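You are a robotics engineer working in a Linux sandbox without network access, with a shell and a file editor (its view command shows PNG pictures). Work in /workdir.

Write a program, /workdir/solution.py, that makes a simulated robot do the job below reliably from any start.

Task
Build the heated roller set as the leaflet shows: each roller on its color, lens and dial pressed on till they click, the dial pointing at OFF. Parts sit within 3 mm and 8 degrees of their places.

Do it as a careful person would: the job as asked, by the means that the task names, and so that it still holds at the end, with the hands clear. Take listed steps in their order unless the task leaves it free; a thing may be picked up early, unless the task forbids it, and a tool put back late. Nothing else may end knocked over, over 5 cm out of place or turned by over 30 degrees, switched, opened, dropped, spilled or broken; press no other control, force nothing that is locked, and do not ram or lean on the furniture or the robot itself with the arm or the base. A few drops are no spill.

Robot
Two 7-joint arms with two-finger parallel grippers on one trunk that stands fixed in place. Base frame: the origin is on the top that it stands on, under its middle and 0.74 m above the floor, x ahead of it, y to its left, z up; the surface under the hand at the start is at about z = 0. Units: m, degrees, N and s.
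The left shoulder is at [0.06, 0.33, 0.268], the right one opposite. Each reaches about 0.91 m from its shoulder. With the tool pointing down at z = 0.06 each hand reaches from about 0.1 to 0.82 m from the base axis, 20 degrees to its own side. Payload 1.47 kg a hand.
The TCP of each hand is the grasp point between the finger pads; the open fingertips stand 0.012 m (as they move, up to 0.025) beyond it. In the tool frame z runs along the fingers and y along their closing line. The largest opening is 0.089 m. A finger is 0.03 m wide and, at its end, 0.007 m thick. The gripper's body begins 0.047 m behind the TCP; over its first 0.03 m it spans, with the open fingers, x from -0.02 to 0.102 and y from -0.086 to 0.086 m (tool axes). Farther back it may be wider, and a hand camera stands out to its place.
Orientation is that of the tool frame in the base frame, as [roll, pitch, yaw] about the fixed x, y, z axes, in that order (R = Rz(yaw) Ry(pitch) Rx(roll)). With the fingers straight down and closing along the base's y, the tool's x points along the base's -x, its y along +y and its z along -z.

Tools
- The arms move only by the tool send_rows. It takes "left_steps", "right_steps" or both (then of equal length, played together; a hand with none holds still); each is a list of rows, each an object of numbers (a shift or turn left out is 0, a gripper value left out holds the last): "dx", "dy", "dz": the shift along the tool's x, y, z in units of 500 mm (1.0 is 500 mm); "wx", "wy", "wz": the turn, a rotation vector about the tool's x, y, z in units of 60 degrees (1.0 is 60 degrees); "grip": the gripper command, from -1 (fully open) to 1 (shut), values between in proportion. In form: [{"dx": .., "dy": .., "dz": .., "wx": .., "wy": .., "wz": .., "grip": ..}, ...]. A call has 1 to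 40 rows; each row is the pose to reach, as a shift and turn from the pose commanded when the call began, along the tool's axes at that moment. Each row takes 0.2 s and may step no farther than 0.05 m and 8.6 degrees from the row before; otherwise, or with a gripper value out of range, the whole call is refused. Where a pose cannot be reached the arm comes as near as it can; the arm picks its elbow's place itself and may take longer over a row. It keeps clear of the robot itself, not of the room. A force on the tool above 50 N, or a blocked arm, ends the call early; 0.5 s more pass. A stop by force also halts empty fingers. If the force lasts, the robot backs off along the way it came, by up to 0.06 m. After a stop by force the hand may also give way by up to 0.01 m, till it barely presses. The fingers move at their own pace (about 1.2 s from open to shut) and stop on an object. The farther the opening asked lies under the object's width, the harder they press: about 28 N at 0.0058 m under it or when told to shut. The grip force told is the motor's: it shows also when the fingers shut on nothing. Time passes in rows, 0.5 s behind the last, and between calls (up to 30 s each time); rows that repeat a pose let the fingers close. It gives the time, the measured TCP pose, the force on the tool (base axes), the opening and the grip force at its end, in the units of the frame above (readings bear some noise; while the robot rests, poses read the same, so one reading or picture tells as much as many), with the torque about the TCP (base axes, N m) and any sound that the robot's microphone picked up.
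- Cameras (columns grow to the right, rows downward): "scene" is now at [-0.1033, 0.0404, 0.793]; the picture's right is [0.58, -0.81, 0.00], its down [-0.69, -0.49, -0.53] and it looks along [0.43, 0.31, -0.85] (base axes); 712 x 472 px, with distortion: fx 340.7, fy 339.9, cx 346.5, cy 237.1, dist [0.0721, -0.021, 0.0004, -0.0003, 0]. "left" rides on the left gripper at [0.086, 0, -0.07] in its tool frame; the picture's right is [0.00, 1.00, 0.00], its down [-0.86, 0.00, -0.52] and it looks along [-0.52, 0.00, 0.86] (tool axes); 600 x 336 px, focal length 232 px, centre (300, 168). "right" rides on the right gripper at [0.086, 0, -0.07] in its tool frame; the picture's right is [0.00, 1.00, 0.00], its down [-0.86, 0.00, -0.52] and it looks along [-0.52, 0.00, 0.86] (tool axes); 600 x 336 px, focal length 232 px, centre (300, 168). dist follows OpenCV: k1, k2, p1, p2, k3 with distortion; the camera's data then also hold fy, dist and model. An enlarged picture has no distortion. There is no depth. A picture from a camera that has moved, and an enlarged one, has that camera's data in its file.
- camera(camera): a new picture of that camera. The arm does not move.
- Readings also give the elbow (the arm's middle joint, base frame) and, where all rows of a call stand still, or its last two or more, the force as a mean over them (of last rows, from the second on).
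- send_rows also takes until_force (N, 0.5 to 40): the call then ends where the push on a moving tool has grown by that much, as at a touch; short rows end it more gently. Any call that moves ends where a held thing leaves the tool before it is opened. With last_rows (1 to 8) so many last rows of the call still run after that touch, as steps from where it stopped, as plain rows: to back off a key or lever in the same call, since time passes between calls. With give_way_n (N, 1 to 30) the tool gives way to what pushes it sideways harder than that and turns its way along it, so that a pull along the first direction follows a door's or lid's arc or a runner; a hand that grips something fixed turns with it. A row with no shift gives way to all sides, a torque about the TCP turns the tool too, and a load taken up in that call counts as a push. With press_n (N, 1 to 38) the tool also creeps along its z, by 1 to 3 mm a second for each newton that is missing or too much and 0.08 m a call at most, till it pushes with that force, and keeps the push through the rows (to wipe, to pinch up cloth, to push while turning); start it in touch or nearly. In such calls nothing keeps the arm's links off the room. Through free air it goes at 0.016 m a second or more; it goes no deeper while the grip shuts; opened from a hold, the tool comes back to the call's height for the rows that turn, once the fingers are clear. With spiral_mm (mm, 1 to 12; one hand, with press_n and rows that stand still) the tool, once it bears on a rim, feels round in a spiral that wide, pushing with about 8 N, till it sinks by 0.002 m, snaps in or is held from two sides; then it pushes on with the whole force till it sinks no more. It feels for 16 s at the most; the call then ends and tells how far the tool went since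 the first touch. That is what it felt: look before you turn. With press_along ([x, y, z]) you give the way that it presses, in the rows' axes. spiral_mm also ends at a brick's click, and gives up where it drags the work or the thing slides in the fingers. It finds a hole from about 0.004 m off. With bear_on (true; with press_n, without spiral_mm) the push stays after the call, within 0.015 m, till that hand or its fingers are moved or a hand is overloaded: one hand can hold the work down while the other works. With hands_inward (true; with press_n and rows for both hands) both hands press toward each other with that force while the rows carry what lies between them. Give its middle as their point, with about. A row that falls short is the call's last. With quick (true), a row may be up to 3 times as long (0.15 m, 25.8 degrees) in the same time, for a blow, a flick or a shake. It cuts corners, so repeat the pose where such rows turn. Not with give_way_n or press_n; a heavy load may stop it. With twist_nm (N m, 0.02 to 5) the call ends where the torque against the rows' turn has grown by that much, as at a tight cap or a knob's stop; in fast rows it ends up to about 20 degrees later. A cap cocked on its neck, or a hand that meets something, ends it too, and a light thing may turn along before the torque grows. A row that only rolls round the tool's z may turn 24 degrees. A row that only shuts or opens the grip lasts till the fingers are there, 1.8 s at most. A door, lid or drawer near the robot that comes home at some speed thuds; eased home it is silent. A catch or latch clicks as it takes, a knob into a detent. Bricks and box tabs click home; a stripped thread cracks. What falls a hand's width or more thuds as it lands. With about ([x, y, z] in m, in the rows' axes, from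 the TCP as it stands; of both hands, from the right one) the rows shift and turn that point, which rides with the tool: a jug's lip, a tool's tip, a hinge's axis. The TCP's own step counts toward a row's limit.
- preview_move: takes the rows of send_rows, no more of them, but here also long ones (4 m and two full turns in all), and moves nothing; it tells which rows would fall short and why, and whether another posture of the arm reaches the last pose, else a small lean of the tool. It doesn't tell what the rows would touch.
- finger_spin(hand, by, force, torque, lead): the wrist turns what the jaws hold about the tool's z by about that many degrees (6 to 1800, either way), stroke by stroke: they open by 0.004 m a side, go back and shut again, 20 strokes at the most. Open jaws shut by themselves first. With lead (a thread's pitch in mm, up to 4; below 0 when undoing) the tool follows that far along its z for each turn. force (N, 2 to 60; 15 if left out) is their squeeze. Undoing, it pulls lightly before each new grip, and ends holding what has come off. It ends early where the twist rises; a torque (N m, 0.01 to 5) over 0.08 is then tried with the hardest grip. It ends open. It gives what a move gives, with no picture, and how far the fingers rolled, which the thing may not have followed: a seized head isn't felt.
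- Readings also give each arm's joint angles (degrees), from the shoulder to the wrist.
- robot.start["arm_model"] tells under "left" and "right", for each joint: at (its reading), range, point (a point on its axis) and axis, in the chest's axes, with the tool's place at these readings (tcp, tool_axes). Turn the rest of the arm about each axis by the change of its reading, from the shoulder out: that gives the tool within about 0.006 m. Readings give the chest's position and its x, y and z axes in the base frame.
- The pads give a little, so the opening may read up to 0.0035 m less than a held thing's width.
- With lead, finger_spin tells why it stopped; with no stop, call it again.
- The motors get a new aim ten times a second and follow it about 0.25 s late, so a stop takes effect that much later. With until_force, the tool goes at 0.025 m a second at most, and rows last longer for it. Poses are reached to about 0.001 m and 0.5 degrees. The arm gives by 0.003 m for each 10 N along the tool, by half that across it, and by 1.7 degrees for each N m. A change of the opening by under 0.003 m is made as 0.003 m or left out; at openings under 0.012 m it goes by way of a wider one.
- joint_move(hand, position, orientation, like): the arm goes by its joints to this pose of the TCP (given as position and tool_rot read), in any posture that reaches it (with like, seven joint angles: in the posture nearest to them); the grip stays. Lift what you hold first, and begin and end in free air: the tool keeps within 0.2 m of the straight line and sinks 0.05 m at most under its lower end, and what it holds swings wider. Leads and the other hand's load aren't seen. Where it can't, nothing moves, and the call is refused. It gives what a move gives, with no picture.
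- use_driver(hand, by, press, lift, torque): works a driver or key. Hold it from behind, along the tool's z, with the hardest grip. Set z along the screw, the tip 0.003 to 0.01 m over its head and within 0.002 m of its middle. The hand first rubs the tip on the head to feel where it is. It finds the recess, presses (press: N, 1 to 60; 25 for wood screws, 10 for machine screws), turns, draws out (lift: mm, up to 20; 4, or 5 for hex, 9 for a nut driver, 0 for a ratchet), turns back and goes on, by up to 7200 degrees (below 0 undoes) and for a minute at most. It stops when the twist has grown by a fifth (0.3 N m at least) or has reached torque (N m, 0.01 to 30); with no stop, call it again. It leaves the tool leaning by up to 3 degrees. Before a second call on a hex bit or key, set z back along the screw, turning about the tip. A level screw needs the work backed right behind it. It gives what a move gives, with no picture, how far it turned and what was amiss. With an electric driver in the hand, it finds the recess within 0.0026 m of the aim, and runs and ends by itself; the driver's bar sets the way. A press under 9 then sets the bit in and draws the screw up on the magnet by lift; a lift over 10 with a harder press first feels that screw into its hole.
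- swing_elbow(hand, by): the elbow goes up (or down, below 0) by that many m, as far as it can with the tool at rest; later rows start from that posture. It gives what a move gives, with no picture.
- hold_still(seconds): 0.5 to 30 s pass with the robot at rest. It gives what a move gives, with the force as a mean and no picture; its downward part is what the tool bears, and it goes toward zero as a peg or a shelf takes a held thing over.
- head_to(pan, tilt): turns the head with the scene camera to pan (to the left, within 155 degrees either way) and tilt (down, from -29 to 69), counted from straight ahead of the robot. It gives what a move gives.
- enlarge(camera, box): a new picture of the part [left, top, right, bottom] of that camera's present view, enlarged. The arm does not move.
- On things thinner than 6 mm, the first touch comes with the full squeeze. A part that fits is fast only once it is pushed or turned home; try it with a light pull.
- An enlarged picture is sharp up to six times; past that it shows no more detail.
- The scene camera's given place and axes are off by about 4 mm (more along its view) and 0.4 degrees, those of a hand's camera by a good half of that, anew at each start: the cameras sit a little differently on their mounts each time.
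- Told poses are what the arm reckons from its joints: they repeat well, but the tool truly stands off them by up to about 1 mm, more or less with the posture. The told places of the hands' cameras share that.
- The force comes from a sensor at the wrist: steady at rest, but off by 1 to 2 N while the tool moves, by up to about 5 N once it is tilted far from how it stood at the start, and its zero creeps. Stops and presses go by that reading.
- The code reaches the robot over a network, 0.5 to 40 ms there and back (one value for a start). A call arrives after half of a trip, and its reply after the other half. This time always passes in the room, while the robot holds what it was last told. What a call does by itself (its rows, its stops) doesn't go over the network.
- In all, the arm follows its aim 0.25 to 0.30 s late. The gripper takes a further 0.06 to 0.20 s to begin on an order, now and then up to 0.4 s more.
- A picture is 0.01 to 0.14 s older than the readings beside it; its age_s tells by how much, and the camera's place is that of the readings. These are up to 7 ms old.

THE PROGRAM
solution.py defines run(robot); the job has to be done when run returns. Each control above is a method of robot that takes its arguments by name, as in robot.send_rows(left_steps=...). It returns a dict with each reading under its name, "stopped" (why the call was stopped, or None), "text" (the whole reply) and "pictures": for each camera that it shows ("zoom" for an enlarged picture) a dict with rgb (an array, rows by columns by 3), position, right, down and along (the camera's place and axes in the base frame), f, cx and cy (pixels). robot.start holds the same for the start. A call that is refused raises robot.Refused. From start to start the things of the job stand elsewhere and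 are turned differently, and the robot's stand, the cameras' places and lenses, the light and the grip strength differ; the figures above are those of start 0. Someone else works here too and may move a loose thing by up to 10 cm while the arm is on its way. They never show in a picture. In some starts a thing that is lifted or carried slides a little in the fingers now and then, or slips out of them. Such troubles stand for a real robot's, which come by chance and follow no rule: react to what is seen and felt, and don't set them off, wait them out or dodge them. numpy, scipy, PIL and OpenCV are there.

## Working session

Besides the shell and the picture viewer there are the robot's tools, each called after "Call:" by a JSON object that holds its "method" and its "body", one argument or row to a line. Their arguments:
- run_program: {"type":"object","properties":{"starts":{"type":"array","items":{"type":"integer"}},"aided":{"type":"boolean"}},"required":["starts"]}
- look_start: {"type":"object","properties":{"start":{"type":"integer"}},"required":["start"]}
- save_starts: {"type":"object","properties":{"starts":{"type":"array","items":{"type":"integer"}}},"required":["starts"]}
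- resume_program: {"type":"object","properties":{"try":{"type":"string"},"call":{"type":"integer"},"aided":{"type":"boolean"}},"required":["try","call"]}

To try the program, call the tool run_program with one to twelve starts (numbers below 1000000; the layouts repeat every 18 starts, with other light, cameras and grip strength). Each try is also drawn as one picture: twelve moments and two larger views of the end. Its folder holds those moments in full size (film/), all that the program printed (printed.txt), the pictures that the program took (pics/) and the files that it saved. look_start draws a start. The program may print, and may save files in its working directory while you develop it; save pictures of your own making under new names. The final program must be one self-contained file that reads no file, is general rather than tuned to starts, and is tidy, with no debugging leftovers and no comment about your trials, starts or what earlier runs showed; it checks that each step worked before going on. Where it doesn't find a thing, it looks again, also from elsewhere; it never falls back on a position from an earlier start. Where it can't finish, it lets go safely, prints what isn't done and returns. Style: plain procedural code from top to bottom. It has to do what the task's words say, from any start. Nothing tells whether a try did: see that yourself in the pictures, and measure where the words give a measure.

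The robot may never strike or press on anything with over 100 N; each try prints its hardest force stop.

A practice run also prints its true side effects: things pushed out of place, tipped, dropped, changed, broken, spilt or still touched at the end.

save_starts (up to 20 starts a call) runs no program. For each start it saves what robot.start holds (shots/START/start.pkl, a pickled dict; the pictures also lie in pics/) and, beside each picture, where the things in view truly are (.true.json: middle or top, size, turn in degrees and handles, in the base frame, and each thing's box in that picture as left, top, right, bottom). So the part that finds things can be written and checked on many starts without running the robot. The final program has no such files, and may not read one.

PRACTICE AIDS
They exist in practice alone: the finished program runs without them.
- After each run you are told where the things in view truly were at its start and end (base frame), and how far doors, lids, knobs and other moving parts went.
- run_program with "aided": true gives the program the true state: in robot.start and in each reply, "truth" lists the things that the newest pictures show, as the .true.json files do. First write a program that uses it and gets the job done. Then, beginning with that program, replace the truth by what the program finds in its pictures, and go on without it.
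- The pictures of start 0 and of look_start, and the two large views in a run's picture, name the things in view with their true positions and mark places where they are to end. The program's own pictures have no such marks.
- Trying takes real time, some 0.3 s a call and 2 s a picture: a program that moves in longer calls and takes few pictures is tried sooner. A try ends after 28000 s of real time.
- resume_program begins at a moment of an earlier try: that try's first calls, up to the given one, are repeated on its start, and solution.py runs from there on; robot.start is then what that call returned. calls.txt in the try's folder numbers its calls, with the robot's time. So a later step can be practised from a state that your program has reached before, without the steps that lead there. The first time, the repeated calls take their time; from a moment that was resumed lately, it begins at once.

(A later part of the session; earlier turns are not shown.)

```bash
cd /workdir && cat src/40*.py src/45*.py
```

```text
# ---------------------------------------------------------------------------
# Pictures, and fitting models to them
# ---------------------------------------------------------------------------

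NOMINAL_MOUNT = shift(0.086, 0, -0.07) @ turn("y", -31.16) @ turn("z", 90)
HAND_PICTURE = np.array([600, 336])
HAND_FOCUS = 232.3


def make_view(shot, T):
    """A picture with its camera's pose and its colour gradients."""
    rgb = cv2.GaussianBlur(shot["rgb"].astype(np.float32), (0, 0), 0.8)
    gx, gy = cv2.Sobel(rgb, -1, 1, 0) / 8, cv2.Sobel(rgb, -1, 0, 1) / 8
    tensor = np.dstack([(gx * gx).sum(2), (gx * gy).sum(2), (gy * gy).sum(2)])
    grain = np.sqrt(np.percentile(tensor[::4, ::4, 0] + tensor[::4, ::4, 2], 40))
    return {"rgb": rgb, "tensor": tensor, "faint": 0.8 + 1.5 * grain, "T": T, "f": shot["f"],
            "centre": np.array([shot["cx"], shot["cy"]]) - 0.5, "solids": [], "maps": {}}


def project(view, points):
    """The pixel of each point; points behind the camera land far outside the picture."""
    c = (points - view["T"][:3, 3]) @ view["T"][:3, :3]
    uv = c[..., :2] / np.maximum(c[..., 2:], 0.01) * view["f"] + view["centre"]
    return np.where(c[..., 2:] > 0.01, uv, -1e4)


def at_height(view, uv, z):
    """Where the rays through these pixels meet the level plane at z."""
    xy = (np.asarray(uv, float) - view["centre"]) / view["f"]
    rays = np.concatenate([xy, np.ones_like(xy[..., :1])], -1) @ view["T"][:3, :3].T
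    return view["T"][:3, 3] + rays * (z - view["T"][2, 3]) / np.minimum(rays[..., 2:], -1e-6)


def in_picture(view, uv, border=3):
    height, width = view["rgb"].shape[:2]
    return (uv[..., 0] > border) & (uv[..., 0] < width - 1 - border) & (uv[..., 1] > border) & (uv[..., 1] < height - 1 - border)


def pixel_size(view, points):
    return np.maximum((points - view["T"][:3, 3]) @ view["T"][:3, 2], 0.01) / view["f"]


def sample(image, uv):
    """The image's values at these pixels; zero outside it."""
    count = uv.size // 2
    grid = np.resize(uv.astype(np.float32), (count // 2048 + 1, 2048, 2))
    values = cv2.remap(image, grid, None, cv2.INTER_LINEAR)
    return values.reshape((-1,) + image.shape[2:])[:count].reshape(uv.shape[:-1] + image.shape[2:])


def hidden(view, points, solids, margin):
    """Which of the points lie behind one of the solids, or within the margin of doing so."""
    if not len(points) or not solids:
        return np.zeros(len(points), bool)
    eye, pack, middle = view["T"][:3, 3], packed(solids), points.mean(0)
    spread = norm(points - middle, axis=1).max()
    near = distances(np.linspace(middle, eye, 30), pack).min(1) < spread + 0.015
    length = norm(eye - points, axis=1)
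    steps = np.concatenate([[0, 0.001, 0.002, 0.004, 0.007], np.arange(0.011, length.max(), 0.008)])
    way = points + np.minimum(steps[:, None] / length, 1 - 0.04 / length)[..., None] * (eye - points)
    depth = distances(way.reshape(-1, 3), pack, near).reshape(-1, len(steps), len(points))
    return np.any(depth.min(1) < np.minimum(depth[:, 0], margin) - 0.0004, 0)


def outline(model, T, view, spacing=6):
    """Points and directions, in the model's frame, along those of its edges that the view shows."""
    points, directions = [np.zeros((0, 3))], [np.zeros((0, 3))]
    for piece in model["pieces"]:
        uv = project(view, apply(T, piece))
        if uv.min() > -1e4:
            order = cv2.convexHull(uv.astype(np.float32), returnPoints=False)[:, 0]
            order = np.append(order, order[0])
            way = np.append(0, np.cumsum(norm(np.diff(uv[order], axis=0), axis=1)))
            at = (np.arange(int(way[-1] / spacing) + 3) + 0.5) / (int(way[-1] / spacing) + 3) * way[-1]
            k = np.clip(np.searchsorted(way, at) - 1, 0, len(order) - 2)
            side = piece[order[k + 1]] - piece[order[k]]
            points.append(piece[order[k]] + side * ((at - way[k]) / np.maximum(way[k + 1] - way[k], 1e-9))[:, None])
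            directions.append(unit(side))
    points, directions = np.vstack(points), np.vstack(directions)
    keep = np.nonzero(in_picture(view, project(view, apply(T, points))))[0]
    keep = keep[::len(keep) // 700 + 1]
    keep = keep[~hidden(view, apply(T, points[keep]), moved(T, model["solids"]), 0)]
    keep = keep[~hidden(view, apply(T, points[keep]), view["solids"], 0.002)]
    return points[keep], directions[keep]


def edge_normals(view, T, points, directions):
    uv = project(view, apply(T, points))
    along = unit(project(view, apply(T, points + 0.001 * directions)) - uv)
    return uv, along[..., ::-1] * (1, -1)


def edge_score(view, poses, points, directions, slack):
    """For each pose, the sum over the points of how well an edge runs their way within `slack` metres."""
    blur = int(np.clip(round(0.6 * slack / np.median(pixel_size(view, poses[:, :3, 3]))), 1, 12))
    if blur not in view["maps"]:
        xx, xy, yy = np.moveaxis(view["tensor"], 2, 0)
        field = np.dstack([xx - yy, 2 * xy]) / (xx + yy + (2 * view["faint"]) ** 2)[..., None]
        view["maps"][blur] = cv2.GaussianBlur(field, (0, 0), blur) * max(1, 0.6 * blur)
    uv, n = edge_normals(view, poses, points, directions)
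    field = sample(view["maps"][blur], uv)
    return np.clip(field[..., 0] * (n[..., 0] ** 2 - n[..., 1] ** 2) + field[..., 1] * 2 * n[..., 0] * n[..., 1], -0.3, 1).sum(-1)


def nearest_edges(view, uv, normals, reach_px):
    """How far along its normal each point's likeliest edge lies (pixels), and how much it is to be trusted."""
    steps = np.arange(-np.ceil(reach_px.max()) - 1, np.ceil(reach_px.max()) + 1.1, 0.5)
    xx, xy, yy = np.moveaxis(sample(view["tensor"], uv[:, None] + steps[:, None] * normals[:, None]), 2, 0)
    nx, ny = normals[:, :1], normals[:, 1:]
    across = xx * nx * nx + 2 * xy * nx * ny + yy * ny * ny
    strength = np.sqrt(np.maximum(across - 3 * (xx + yy - across), 0))
    before, here, after = strength[:, :-2], strength[:, 1:-1], strength[:, 2:]
    peak = (here >= before) & (here > after) & (here > view["faint"])
    merit = peak * np.sqrt(here) * np.exp(-2 * (steps[1:-1] / reach_px[:, None]) ** 2)
    rows, k = np.arange(len(uv)), merit.argmax(1)
    a, b, c = before[rows, k], here[rows, k], after[rows, k]
    offset = steps[1:-1][k] + 0.25 * (a - c) / np.minimum(a - 2 * b + c, -1e-6)
    return offset, peak[rows, k] * b / (b + 4 * view["faint"])


def refine(model, T, views, frame, spread, reach_m=0.002):
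    """Pull the model's edges onto those in the views. `spread` tells how far T may be off along and about
    the axes of `frame` (metres, degrees). Gives the pose and the share of the model's edges that were found."""
    spread = np.concatenate([spread[:3], np.radians(spread[3:])])
    total, change = np.zeros(6), np.eye(4)
    for count, share in enumerate((1, 1, 0.6, 0.6, 0.35, 0.35, 0.2, 0.2)):
        if count in (0, 4):
            outlines = [outline(model, T, view) for view in views]
        pivot = change @ frame
        system, push, found, expected = np.diag(spread ** -2.0), -total / spread ** 2, 0, 0
        for view, (points, directions) in zip(views, outlines):
            if len(points):
                uv, normals = edge_normals(view, T, points, directions)
                world = apply(T, points)
                size = pixel_size(view, world)
                reach_px = np.clip(share * reach_m / size, 2.5, 25)
                offset, trust = nearest_edges(view, uv, normals, reach_px)
                slope = np.stack([np.sum((project(view, world + 1e-5 * axis) - uv) * normals, 1) / 1e-5
                                  for axis in pivot[:3, :3].T], 1)
                jacobian = np.hstack([slope, np.cross(apply(inv(pivot), world), slope)])
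                weight = trust / (1 + (3 * offset / reach_px) ** 2) ** 2 * 60 / (len(points) + 60)
                system += jacobian.T @ (weight[:, None] * jacobian)
                push += jacobian.T @ (weight * offset)
                found += np.sum((trust > 0) & (np.abs(offset) < 0.8 + 0.00012 / size))
                expected += len(points)
        step = np.linalg.solve(system, push)
        total += step
        move = pivot @ pose(step[:3], Rotation.from_rotvec(step[3:]).as_matrix()) @ inv(pivot)
        T, change = move @ T, move @ change
    return T, found / (expected + 10)


def grid(*axes):
    return [axis.ravel() for axis in np.meshgrid(*axes, indexing="ij")]


def around(limit, step):
    return np.arange(-round(limit / step), round(limit / step) + 1) * step


def finger_model(openings):
    """The edges of the fingers that a hand's camera sees against the room."""
    pieces = []
    for opening, side in zip(*grid(openings, (1, -1))):
        tip, half = fingertip(opening), opening / 2 + 0.00009
        lines = [((-0.011, half, tip), (0.011, half, tip)), ((-0.01458, half, tip - 0.005), (-0.01458, half, tip - 0.034)),
                 ((0.01611, half + 0.00687, tip - 0.004), (0.01611, half + 0.00687, tip - 0.011)),
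                 ((0.0155, half + 0.003, tip - 0.00055), (0.0155, half + 0.0055, tip - 0.00055))]
        pieces += [np.array(line) * (1, side, 1) for line in lines]
    return {"pieces": pieces, "solids": []}


def mount_from_fingers(shots, openings):
    """Where the camera really sits on its hand, from pictures of the fingers."""
    model, views = finger_model(openings), [make_view(shot, NOMINAL_MOUNT) for shot in shots]
    for view in views:
        darkest = cv2.erode(view["rgb"].mean(2), np.ones((9, 9)))
        view["tensor"] *= (darkest < 2 * np.percentile(darkest, 10) + 15)[..., None]
        view["faint"] *= 3
    poses = shift(*grid(*[around(0.007, 0.0007)] * 3))
    score = sum(edge_score(view, poses, *outline(model, np.eye(4), view, 12), 0.0007) for view in views)
    fits = [refine(model, poses[k], views, poses[k] @ NOMINAL_MOUNT, (0.003,) * 3 + (0.2,) * 3, 0.001)
            for k in np.argsort(-score)[:4]]
    T, support = max(fits, key=lambda fit: fit[1])
    return inv(T) @ NOMINAL_MOUNT, support


# ---------------------------------------------------------------------------
# Finding things by their colours and edges
# ---------------------------------------------------------------------------

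BALL = unit(np.array(grid(*[(-1, 0, 1)] * 3)).T)


def paint(view, white):
    """Note for each pixel which colours it shows, as bits; zero where the robot is in the way."""
    hsv = cv2.cvtColor((view["rgb"] / white).astype(np.float32), cv2.COLOR_RGB2HSV)
    flags = np.full(hsv.shape[:2], 1 << len(COLOURS), np.uint16)
    for bit, (hue, depth, light) in enumerate(COLOURS.values()):
        match = ((hsv[..., 0] - hue[0]) % 360 <= hue[1] - hue[0]) & (hsv[..., 1] >= depth[0]) & (hsv[..., 1] <= depth[1])
        flags[match & (hsv[..., 2] >= light[0]) & (hsv[..., 2] <= light[1])] |= 1 << bit
    for solid in view["robot"]:
        balls = probes([solid])
        balls = balls[norm(balls[:, :3] - view["T"][:3, 3], axis=1) > balls[:, 3] + 0.015]
        uv = project(view, balls[:, None, :3] + (balls[:, 3, None, None] + 0.001) * BALL).reshape(-1, 2)
        if len(uv) and np.any(uv[:, 0] > -1e4):
            cv2.fillConvexPoly(flags, cv2.convexHull(uv[uv[:, 0] > -1e4].astype(np.int32)), 0)
    view["flags"] = flags


def colour_votes(model, poses, view, behind=None):
    """For each pose and mark: how many of the mark's points the view shows, and how many of them in its colour."""
    seen, right = [], []
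    for colour, points, normals in model["marks"]:
        world = apply(poses, points)
        uv = project(view, world)
        facing = np.sum(np.atleast_2d(normals) @ np.swapaxes(poses[:, :3, :3], 1, 2) * unit(view["T"][:3, 3] - world), -1)
        shown = in_picture(view, uv, 0) & ((facing > 0.25) | ~np.any(normals))
        if behind:
            shown[shown] = ~hidden(view, world[shown], behind, 0.001)
        u, v = np.moveaxis(np.where(shown[..., None], uv + 0.5, 0).astype(int), -1, 0)
        flags = view["flags"][v, u] * shown
        match = (flags >> list(COLOURS).index(colour.split()[-1])) & 1 != colour.startswith("not")
        seen.append(np.sum(flags > 0, 1))
        right.append(np.sum((flags > 0) & match, 1))
    return np.array([seen, right], float)


def colour_score(model, poses, views, exact=False):
    """How well the colours agree with each pose, from 0 to 1; a mark that no view shows counts as undecided."""
    seen, right = sum(colour_votes(model, poses, view, exact and view["solids"]) for view in views)
    weight = np.minimum(seen / np.array([[min(len(points), 4)] for _, points, _ in model["marks"]]), 1)
    share = (right + 0.1) / (seen + 0.6)
    return np.exp((np.sum(weight * np.log(0.1 + 0.9 * share), 0) - 0.3) / (weight.sum(0) + 0.01) + 0.3 / len(seen))


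def fit(kind, T, views, frame, span, spread):
    """The best pose near T. It is sought within `span` (x and y in metres, degrees) in the x-y plane of `frame`,
    then refined within `spread`. Gives the pose and the share of the thing's edges that were found."""
    model, span = MODELS[kind], np.array(span)
    while True:
        x, y, angle = grid(*[around(limit, limit / 4) if limit else [0] for limit in span])
        moves = frame @ flat_pose(x, y, 0, angle)
        poses = moves @ inv(frame) @ T
        outlines = [outline(model, T, view, 10) for view in views]
        edges = sum(edge_score(view, poses, *lines, span[0] / 4) for view, lines in zip(views, outlines) if len(lines[0]))
        best = np.argmax(edges / (sum(len(points) for points, _ in outlines) + 1) + 0.3 * colour_score(model, poses, views))
        T, frame, span = poses[best], moves[best], span / 3
        if span[0] < 0.002 and np.radians(span[2]) * model["size"] < 0.003:
            return refine(model, T, views, frame, spread)


def fit_resting(kind, T, views, reach_m):
    """Fit a thing that stands or lies within about `reach_m` of T."""
    model = MODELS[kind]
    upright = abs(T[2, 2]) > 0.7
    angle = 0 if upright and not model["period"] else min(np.degrees(reach_m / model["size"]) * 1.5, 45)
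    spread = (0.003, 0.003, 0.004, 3, 3, 3) if kind == "deck" else (0.003, 0.003, 0.0006, 0.25, 0.25, 5)
    return fit(kind, T, views, pose(middle_of(kind, T)), (reach_m, reach_m, angle), spread)


def belief(kind, T, support, views):
    """How well colours and edges together bear out this pose, from 0 to 1."""
    return colour_score(MODELS[kind], T[None], views, True)[0] * min(1, support / 0.45)


def middle_of(kind, T):
    return apply(T, [MODELS[kind]["middle"]])[..., 0, :]


def guesses(kind, views, area, taken, level):
    """Resting poses in the area (x range, y range) whose colours agree with the views, best first."""
    model = MODELS[kind]
    step = np.clip(model["size"] / 8, 0.0025, 0.01)
    xs, ys = np.arange(*area[0], step), np.arange(*area[1], step)
    places = shift(*grid(xs, ys, [level]))
    colour, points, _ = model["marks"][0]
    poses = []
    for rest in model["rests"]:
        key = apply(rest, points).mean(0)
        lead = {"marks": [(colour, key[None] * UP, np.zeros(3))]}
        hits = sum(colour_votes(lead, places, view)[1, 0] for view in views).reshape(len(xs), len(ys))
        cells = 2 * int((norm(key[:2]) + model["size"] / 4) / step) + 1
        near = places[cv2.dilate(hits, np.ones((cells, cells))).ravel() > 0]
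        if taken and len(near):
            near = near[clearance(near, np.array([[0, 0, 0.003, 0]]), packed(taken), 0.002) > 0.001]
        period = model["period"] or 360 * (abs(rest[2, 2]) < 0.7)
        yaws = np.linspace(0, period, int(np.radians(period) * model["size"] / step / 2) + 1, endpoint=False)
        yaws = yaws if model["yaws"] is None else model["yaws"]
        poses.append((near[:, None] @ turn("z", yaws) @ rest).reshape(-1, 4, 4))
    poses = np.concatenate(poses)
    score = np.concatenate([colour_score(model, some, views) for some in np.array_split(poses, len(poses) // 10000 + 1)])
    order = np.argsort(-score)
    return poses[order[score[order] > 0.3]], step


def search(kind, views, area, count, taken=(), level=0.0):
    """Up to `count` sightings (score, pose) of this kind, best first. `taken` are solids where it cannot be."""
    model = MODELS[kind]
    poses, step = guesses(kind, views, area, taken, level)
    fits = []
    while len(poses) and len(fits) < 3 * count + 3:
        T, support = fit_resting(kind, poses[0], views, 1.5 * step)
        fits.append((belief(kind, T, support, views), T))
        apart = norm(middle_of(kind, poses) - middle_of(kind, poses[0]), axis=1)
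        axis = 0 if kind == "heater" else 2
        turned = poses[:, :3, axis] @ poses[0, :3, axis] < 0.3
        poses = poses[(apart > 0.5 * model["size"]) | turned]
    sightings = []
    for score, T in sorted(fits, key=lambda found: -found[0]):
        if all(norm(middle_of(kind, T) - middle_of(kind, other)) > 0.6 * model["size"] for _, other in sightings):
            sightings.append((score, T))
    return sightings[:count]
```

```bash
cd /workdir && cat src/50*.py src/60*.py
```

```text
# ---------------------------------------------------------------------------
# Looking at the table
# ---------------------------------------------------------------------------

SURE = 0.6            # the least belief in a new sighting
LIKELY = 0.4          # and in one of a thing that is expected there
TABLE_AREA = ((0.0, 0.76), (-0.4, 0.7))
OVERVIEWS = [((0.33, 0.36), 90, 0), ((0.2, 0.3), 0, 20), ((0.33, 0.17), 90, 0), ((0.33, -0.03), 90, 0)]
MORE_VIEWS = [((0.45, 0.42), -90, 10), ((0.5, 0.05), 180, 15), ((0.12, 0.1), 0, 25), ((0.1, 0.52), -20, 30),
              ((0.3, -0.22), 90, 10), ((0.62, -0.03), 170, 25), ((0.35, 0.55), -110, 25), ((0.1, -0.15), 20, 25)]


def zoom(hand, left, top, right, bottom):
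    return now["robot"].enlarge(camera=hand, box=[int(left), int(top), int(right), int(bottom)])["pictures"]["zoom"]


def calibrate(hand):
    """Find where the hand's camera really sits, by the fingers that it sees."""
    shots, openings = [], []
    for opening, columns in ((WIDEST, ((75, 235), (365, 525))), (0.031, ((220, 380),))):
        set_opening(hand, opening)
        openings.append(now[hand + "_opening"])
        shots += [zoom(hand, left, 184, right, 296) for left, right in columns]
    mount, support = mount_from_fingers(shots, openings)
    now[hand + " mount"] = mount if support > 0.25 else NOMINAL_MOUNT


def look(hand, subject=None, focus=None, radius=0.03):
    """The view of the hand's camera, and an enlarged one round the focus if one is given."""
    T = tool(hand) @ now[hand + " mount"]
    views = [make_view(now["robot"].camera(camera=hand)["pictures"][hand], T)]
    rgb = views[0]["rgb"]
    if hand + " tint" not in now:
        darkest = rgb.min(2)
        now[hand + " tint"] = np.median(rgb[(darkest > np.percentile(darkest, 70)) & (rgb.max(2) < 250)], 0)
    whites = [now[hand + " tint"] * np.percentile((rgb / now[hand + " tint"]).min(2), 90)]
    if focus is not None:
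        half = np.clip(radius / pixel_size(views[0], focus), 28, 110) * HAND_PICTURE / HAND_PICTURE[1]
        centre = np.clip(project(views[0], focus), half, HAND_PICTURE - half)
        (left, top), (right, bottom) = (centre - half).astype(int), (centre + half).astype(int)
        views.append(make_view(zoom(hand, left, top, right, bottom), T))
        whites.append(whites[0] * views[1]["rgb"].mean() / rgb[top:bottom, left:right].mean())
    for view, white in zip(views, whites):
        view["robot"] = arm_solids("left") + arm_solids("right") + MAST
        paint(view, white)
    return about(views, subject)


def about(views, subject):
    """The views, told what may hide the subject in them."""
    others = [part for part in parts if part["T"] is not None and part is not subject and part["kind"] != "cover"]
    solids = room.get("leaflet", []) + [solid for part in others for solid in solids_of(part)]
    for view in views:
        view["solids"] = view["robot"] + solids
    return views


def viewpoint(point, sides, leans, distances):
    """Bring a free hand's camera to look at the point from one of these sides; gives the hand, or None."""
    side, lean, distance = grid(sides, leans, distances)
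    cameras = flat_pose(*point, side) @ turn("y", lean) @ shift(z=distance) @ turn("y", 188) @ turn("z", -90)
    offers = []
    for hand in HANDS:
        if not held_by(hand):
            price, q = reach(hand, cameras @ inv(NOMINAL_MOUNT), (0, 0, 0), hand_balls(hand), margin=0.02)
            price += 2 * np.abs(lean - leans[0]) + 1000 * np.abs(distance - distances[0]) + 100 * (hand != now["busy hand"])
            offers.append((price.min(), hand, q[np.argmin(price)]))
    for price, hand, q in sorted(offers, key=lambda offer: offer[0]):
        if price < np.inf:
            try:
                go(hand, q)
                return hand
            except Trouble as trouble:
                print(trouble)


def overview(point, side, lean):
    hand = viewpoint((*point, 0), side + np.array([0, 12, -12, 180]), (lean, lean + 12), (0.45, 0.5))
    return look(hand) if hand else []


def near(point, distance):
    return (point[0] - distance, point[0] + distance), (point[1] - distance, point[1] + distance)


def lost_parts():
    return [part for part in parts if part["T"] is None and not part["seated"]]


def find_missing(views, area, level=0.0):
    """Give each part whose place is not known one of the sightings of its kind."""
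    for kind in dict.fromkeys(part["kind"] for part in lost_parts()):
        missing = [part for part in lost_parts() if part["kind"] == kind]
        taken = [solid for part in parts if part["T"] is not None and not part["hand"] for solid in solids_of(part)]
        sightings = search(kind, about(views, None), area, len(missing), taken + room.get("leaflet", []), level)
        for part, (score, T) in zip(missing, sightings):
            if score > SURE:
                part["T"] = T
        note({})


def lay_out_room(views):
    """Set the walls, the leaflets and the other set beside ours as obstacles. True if they were seen."""
    mat = search("mat", about(views, None), ((0.15, 0.45), (0.05, 0.45)), 1)
    leaflet = search("leaflet", views, ((0.33, 0.72), (0.0, 0.58)), 1)
    if not (mat and leaflet and mat[0][0] > 0.5 and leaflet[0][0] > SURE):
        return False
    now["mat"] = T = mat[0][1]
    stand = MODELS["leaflet"]["solids"]
    room["leaflet"] = moved(leaflet[0][1], stand) + moved(T @ shift(0.57, 0.165), stand) + moved(T @ shift(0.63, 0.165), stand)
    room["walls"] = moved(T, [block((-2, -0.362), (-2, 2), (-1, 2)), block((-2, 2), (0.4, 2), (-1, 2))])
    room["other set"] = moved(T, [can(62, (0, 24), 427, 59), can(27, (0, 27), 415, -76), can(14, (0, 25), 495, -96),
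                                  block((0.5, 0.9), (-0.06, 0.14), (0, 0.11)), block((0.66, 0.9), (-0.11, 0), (0, 0.06))])
    return True


def survey():
    """Find the station and all parts from above, keeping high and near the robot until the room is known."""
    room["mast"] = MAST
    room["unknown"] = [block((-2, 2), (0.51, 2), (-1, 2)), block((0.15, 1), (-1, 1), (0, 0.2)), block((0.5, 1), (-1, 1), (0, 0.27))]
    views = [view for spot in OVERVIEWS for view in overview(*spot)]
    for spot in MORE_VIEWS + [None]:
        if "unknown" in room and lay_out_room(views):
            room["uncertain"] = room.pop("unknown")[1:2]
        if "unknown" not in room:
            find_missing(views, TABLE_AREA)
        if not lost_parts():
            return room.pop("uncertain")
        views += overview(*spot) if spot else []
    raise GiveUp("not found: " + ", ".join(part["name"] for part in lost_parts()))


def in_place(part, views):
    """False if the views show that the part is not where it was thought to be."""
    model = MODELS[part["kind"]]
    seen, right = sum(colour_votes(model, part["T"][None], view, view["solids"]) for view in about(views, part))[..., 0]
    return seen[0] < 0.3 * len(model["marks"][0][1]) or right[0] > 0.3 * seen[0]


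def keep_track(views):
    """Follow the loose parts that the views show to have been moved."""
    for part in parts:
        if part["T"] is not None and not part["hand"] and not part["seated"] and not in_place(part, views):
            log("moved", part["name"], part["T"][:3, 3] * 1000)
            lose(part)
            find_missing(views, near(part["last"][:2, 3], 0.13))


def sight(part, views, reach_m):
    """Measure a resting part where it was thought to be, or else near there. True if it was found."""
    T, support = fit_resting(part["kind"], part["T"], about(views, part), reach_m)
    log("sight", part["name"], twist(inv(part["T"]) @ T), support, belief(part["kind"], T, support, views))
    if belief(part["kind"], T, support, views) > LIKELY:
        part["T"] = T
        note({})
    else:
        lose(part)
        find_missing(views, near(part["last"][:2, 3], 0.13))
    return part["T"] is not None


def seen_on_seat(part, views):
    """The part's pose if the views show it on its seat, else None."""
    kind, seat = part["kind"], seat_of(part)
    T, support = fit_resting(kind, seat, about(views, part), 0.003)
    distance, angle = gap(T, nearest_twin(kind, seat, T))
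    log("check", part["name"], twist(inv(seat) @ T), support, belief(kind, T, support, views))
    return T if belief(kind, T, support, views) > LIKELY and distance < 0.003 and angle < 6 else None


def inspect(part):
    """Look closely at a small part, and at the pegs and holders round it."""
    point = middle_of(part["kind"], part["T"])
    hand = viewpoint(point, np.arange(0, 360, 30), (5, 20, 35), (0.24, 0.3, 0.38))
    if hand:
        views = look(hand, part, point, 0.045)
        level = part["T"][2, 3] - resting_pose(part["kind"], part["T"])[2, 3]
        lose(part)
        find_missing(views, near(point, 0.02), level * (level > 0.02))
        find_missing(views, near(point, 0.13))
        for kind in ("holder", "peg"):
            found = search(kind, about(views, None), near(point, 0.06), 3)
            room[kind] = [solid for score, T in found if score > SURE for solid in moved(T, MODELS[kind]["solids"])]


def search_heater(views):
    """Look for lost parts on their seats, and lying on the heater or its deck."""
    for part in lost_parts():
        T = seen_on_seat(part, views) if part["due"] else None
        if T is not None:
            part.update(T=T, seated=part["kind"] not in SMALL)
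    for level in (0.042, 0.052 if parts[1]["seated"] else 0.048):
        find_missing(views, near(parts[0]["T"][:2, 3], 0.13), level)


def find_all():
    """Look for lost parts: round where each was last, then over the whole table."""
    spots = [(part["last"][:2, 3], side, 10) for part in lost_parts() for side in (90, 0)]
    views = []
    for spot in spots + OVERVIEWS + MORE_VIEWS:
        if not lost_parts():
            break
        room["uncertain"] = [drum(0.1 + MODELS[part["kind"]]["size"], (0, 0.1), *part["last"][:2, 3]) for part in lost_parts()]
        views = views[-3:] + overview(*spot)
        keep_track(views[-1:])
        find_missing(views, near(spot[0], 0.3))
        if lost_parts() and parts[0]["T"] is not None:
            search_heater(views)
    room.pop("uncertain", None)
    if lost_parts():
        raise GiveUp("not found again: " + ", ".join(part["name"] for part in lost_parts()))


# ---------------------------------------------------------------------------
# Choosing grips
# ---------------------------------------------------------------------------
# A grip is the tool's pose in the part's frame. Grips come in families of one width, best family first.

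HOVER = 0.09          # how far over its goal the hand stops to look
NEAR = 0.028          # and where it looks for the second time
FAIR = 330            # a plan at this price is good enough to stop looking for a better one
ROUND = np.arange(0, 360, 15.0)


def grips(contact, floor, width, spins, pitches, offsets=(0,), base=np.eye(4), price=0):
    """Grips from above with the pads at the contact point and the fingers no lower than `floor` (millimetres)."""
    spin, pitch, offset = grid(spins, pitches, offsets)
    sine, room_below = np.abs(np.sin(np.radians(pitch))), contact[2] - floor
    inset = np.minimum(16, 0.55 * room_below / np.maximum(sine, 1e-6))
    depth = (room_below - inset * sine) / np.cos(np.radians(pitch))
    G = pose(mm(contact)) @ turn("z", spin) @ shift(x=offset / 1000) @ turn("x", 180) @ turn("y", pitch)
    G = G @ shift((16 - inset) * np.sign(pitch) / 1000, 0, depth / 1000 - fingertip(width / 1000))
    return {"G": inv(base) @ G, "width": width / 1000, "price": price + 3 * np.abs(pitch)}


def seating_grips(kind):
    """The grips with which a part can be put on its seat."""
    pitches = ((0,), (-15, 15), (-30, 30), (-45, 45))
    if kind == "deck":
        along = [grips((0, 0, 18), 9, 6, (0, 180), (-pitch, pitch), around(20, 5)) for pitch in (0, 8, 15, 25)]
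        return along + [grips((0, 0, 18), 9, 60, (90, 270), pitch, price=120) for pitch in pitches[:2]]
    if kind == "cover":
        return [grips((0, 0, 93), 84, width, spins, pitch, price=price) for pitch in pitches[:3]
                for width, spins, price in ((13.6, (0, 180), 0), (70, (90, 270), 120))]
    if kind in ROLLERS:
        return [grips((0, 0, 60), 38, 2 * ROLLERS[kind][0], (0,), pitch) for pitch in pitches + ((-60, 60),)]
    contact, floor, width, spins = {"dial": (11, 2.5, 28, ROUND), "lens": (13.5, 8.8, 14, (0,)), "tub": (31.5, 19, 33, (0,))}[kind]
    return [grips((0, 0, contact), floor, width, spins, pitch) for pitch in pitches[:2 if kind == "lens" else 4]]


def carrying_grips(part):
    """The grips with which a part can be lifted as it rests now, whether or not they suit its seat."""
    kind, rest = part["kind"], resting_pose(part["kind"], part["T"])
    if rest[2, 2] > 0.7:
        return seating_grips(kind)
    pitches = ((0,), (-20, 20), (-40, 40))
    if kind == "lens":
        return [grips((-19.4, 0, 7), 1.2, 8, (0, 180), (0,), base=rest)] + [
            family for pitch in pitches for family in (
                grips((2.5, 0, 7), 1.2, 14, (0, 180), pitch, (-12, 0, 12) if pitch == (0,) else (0,), rest),
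                grips((0, 0, 7), 1.2, 19.4, (90, 270), pitch, (-11, 0, 11) if pitch == (0,) else (0,), rest, 60))]
    radius, height = {"dial": (14, 17), "tub": (15.9, 35)}.get(kind) or (ROLLERS[kind][0] - 0.9, 62)
    if rest[2, 2] < -0.7:
        return [grips((0, 0, height - 3), 0.6 * height, 2 * radius, (0,), pitch, base=rest) for pitch in pitches]
    low = min(-18, -height / 4 - 10) + height / 8
    return [grips((x, 0, radius), max(1.5, radius - 10), 2 * radius, (0, 180), pitch, base=rest) for x in (low, 0) for pitch in pitches]


def resting_pose(kind, T):
    """The way of resting that T comes closest to."""
    return min(MODELS[kind]["rests"], key=lambda rest: abs(rest[2, 2] - T[2, 2]))


def twins(kind, T, lying_too=False):
    """The poses in which the part looks the same as in T."""
    period = MODELS[kind]["period"]
    if period:
        return T @ turn("z", np.arange(0, 360, period))
    return T @ turn("z", ROUND if lying_too or abs(T[2, 2]) > 0.7 else np.zeros(1))


def nearest_twin(kind, T, like):
    """The pose that looks the same as T and is turned most nearly as `like` is."""
    period = MODELS[kind]["period"]
    spin = yaw_of(inv(T) @ like)
    return T @ turn("z", np.round(spin / period) * period if period else spin)


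def way_back(tools, slanted):
    """The shift from each tool pose to its hover pose: straight up, or back along the fingers."""
    return HOVER * (-tools[..., :3, 2] if slanted else UP + 0 * tools[..., :3, 2])


def best_way(hand, part, poses, family, slanted=False, **options):
    """For each grip of the family: the lowest price over these poses of the part, the pose, and the hover posture."""
    solids = MODELS[part["kind"]]["solids"]
    shape = len(poses), len(family["G"])
    tools = (poses[:, None] @ family["G"]).reshape(-1, 4, 4)
    back = way_back(tools, slanted)
    cargo = moved(poses[0], solids) + moved(pose(back.mean(0)) @ poses[0], solids)
    price, q = reach(hand, tools, back, open_hand(family["width"]), part, cargo, **options)
    for share in (0.2, 0.4, 0.7, 1) * slanted:
        carried = pose(share * back) @ np.repeat(poses, shape[1], 0)
        price[clearance(carried, probes(solids), packed(things([part]))) < 0.003] = np.inf
    for failed in part["failed"]:
        distance, angle = gap(tools, failed)
        price += 400 * ((distance < 0.004) & (angle < 20))
    price = price.reshape(shape) + np.where(clearance(family["G"], PALM_BALLS, packed(solids)) > 0.004, 0, np.inf)
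    k, each = price.argmin(0), np.arange(shape[1])
    return price[k, each], poses[k], q.reshape(shape + (7,))[k, each]


def cheapest(part, poses, families, further=lambda hand, family: 0, hands=HANDS, slanted=False, **options):
    """The cheapest way to take the part with a grip of these families, or None. `further(hand, family)` prices
    what each grip is to do afterwards."""
    best = {"price": np.inf}
    for family in families:
        for hand in hands:
            base = family["price"] + 40 * (hand != now["busy hand"])
            if best["price"] > FAIR + base.min() / 2:
                price, T, q = best_way(hand, part, poses, family, slanted, **options)
                if price.min() + base.min() < best["price"]:
                    price = price + base + further(hand, family)
                    k = np.argmin(price)
                    if price[k] < best["price"]:
                        best = {"price": price[k], "hand": hand, "T": T[k], "G": family["G"][k], "width": family["width"],
                                "q": q[k], "back": way_back(T[k] @ family["G"][k], slanted)}
    return best if best["price"] < np.inf else None


def seating_price(part, owner):
    """Prices the grips for putting the part on the owner's seat."""
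    return lambda hand, family: best_way(hand, part, twins(part["kind"], seat_of(owner)), family)[0]


def receiving_grips(part, hand, G, width):
    """The seating grips that this hand can use while the other one holds the part with the grip G."""
    kind, found = part["kind"], []
    holder = packed(moved(G, PALM + finger_solids(width + PLAY)))
    for family in seating_grips(kind)[:2]:
        usable = seating_price(part, part)(hand, family) < np.inf
        balls = open_hand(family["width"])
        for spin in twins(kind, np.eye(4))[::2]:
            free = usable & (clearance(spin @ family["G"], balls, holder) > 0.002)
            found += [(price, grip) for price, grip in zip(family["price"][free], spin @ family["G"][free])]
    return found and {"price": np.array([f[0] for f in found]), "G": np.array([f[1] for f in found]), "width": family["width"]}


def receiving_price(part):
    return lambda hand, family: np.array([0 if receiving_grips(part, OTHER[hand], G, family["width"]) else np.inf
                                          for G in family["G"]])


def plan_pick(candidates):
    """Which of these like parts to take, and how: best with a grip that seats it, else with one from which it can be
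    handed over, else with any that lifts it."""
    for purpose in ("seat", "hand over", "set down"):
        plans = []
        for part in candidates:
            kind, poses = part["kind"], twins(part["kind"], part["T"])
            if purpose == "seat":
                way = twins(kind, part["T"], True), seating_grips(kind), seating_price(part, candidates[0])
            elif purpose == "hand over":
                way = poses, carrying_grips(part)[:(1 if kind == "lens" else 3) * (part["T"][2, 2] < 0.7)], receiving_price(part)
            else:
                way = poses, carrying_grips(part)
            plan = cheapest(part, *way) or cheapest(part, *way, slanted=True)
            plans += [dict(plan, part=part, purpose=purpose)] if plan else []
            if plan and plan["price"] < FAIR:
                break
        if plans:
            return min(plans, key=lambda plan: plan["price"])
    raise Trouble(f"neither hand can get at the {candidates[0]['name']}")
```

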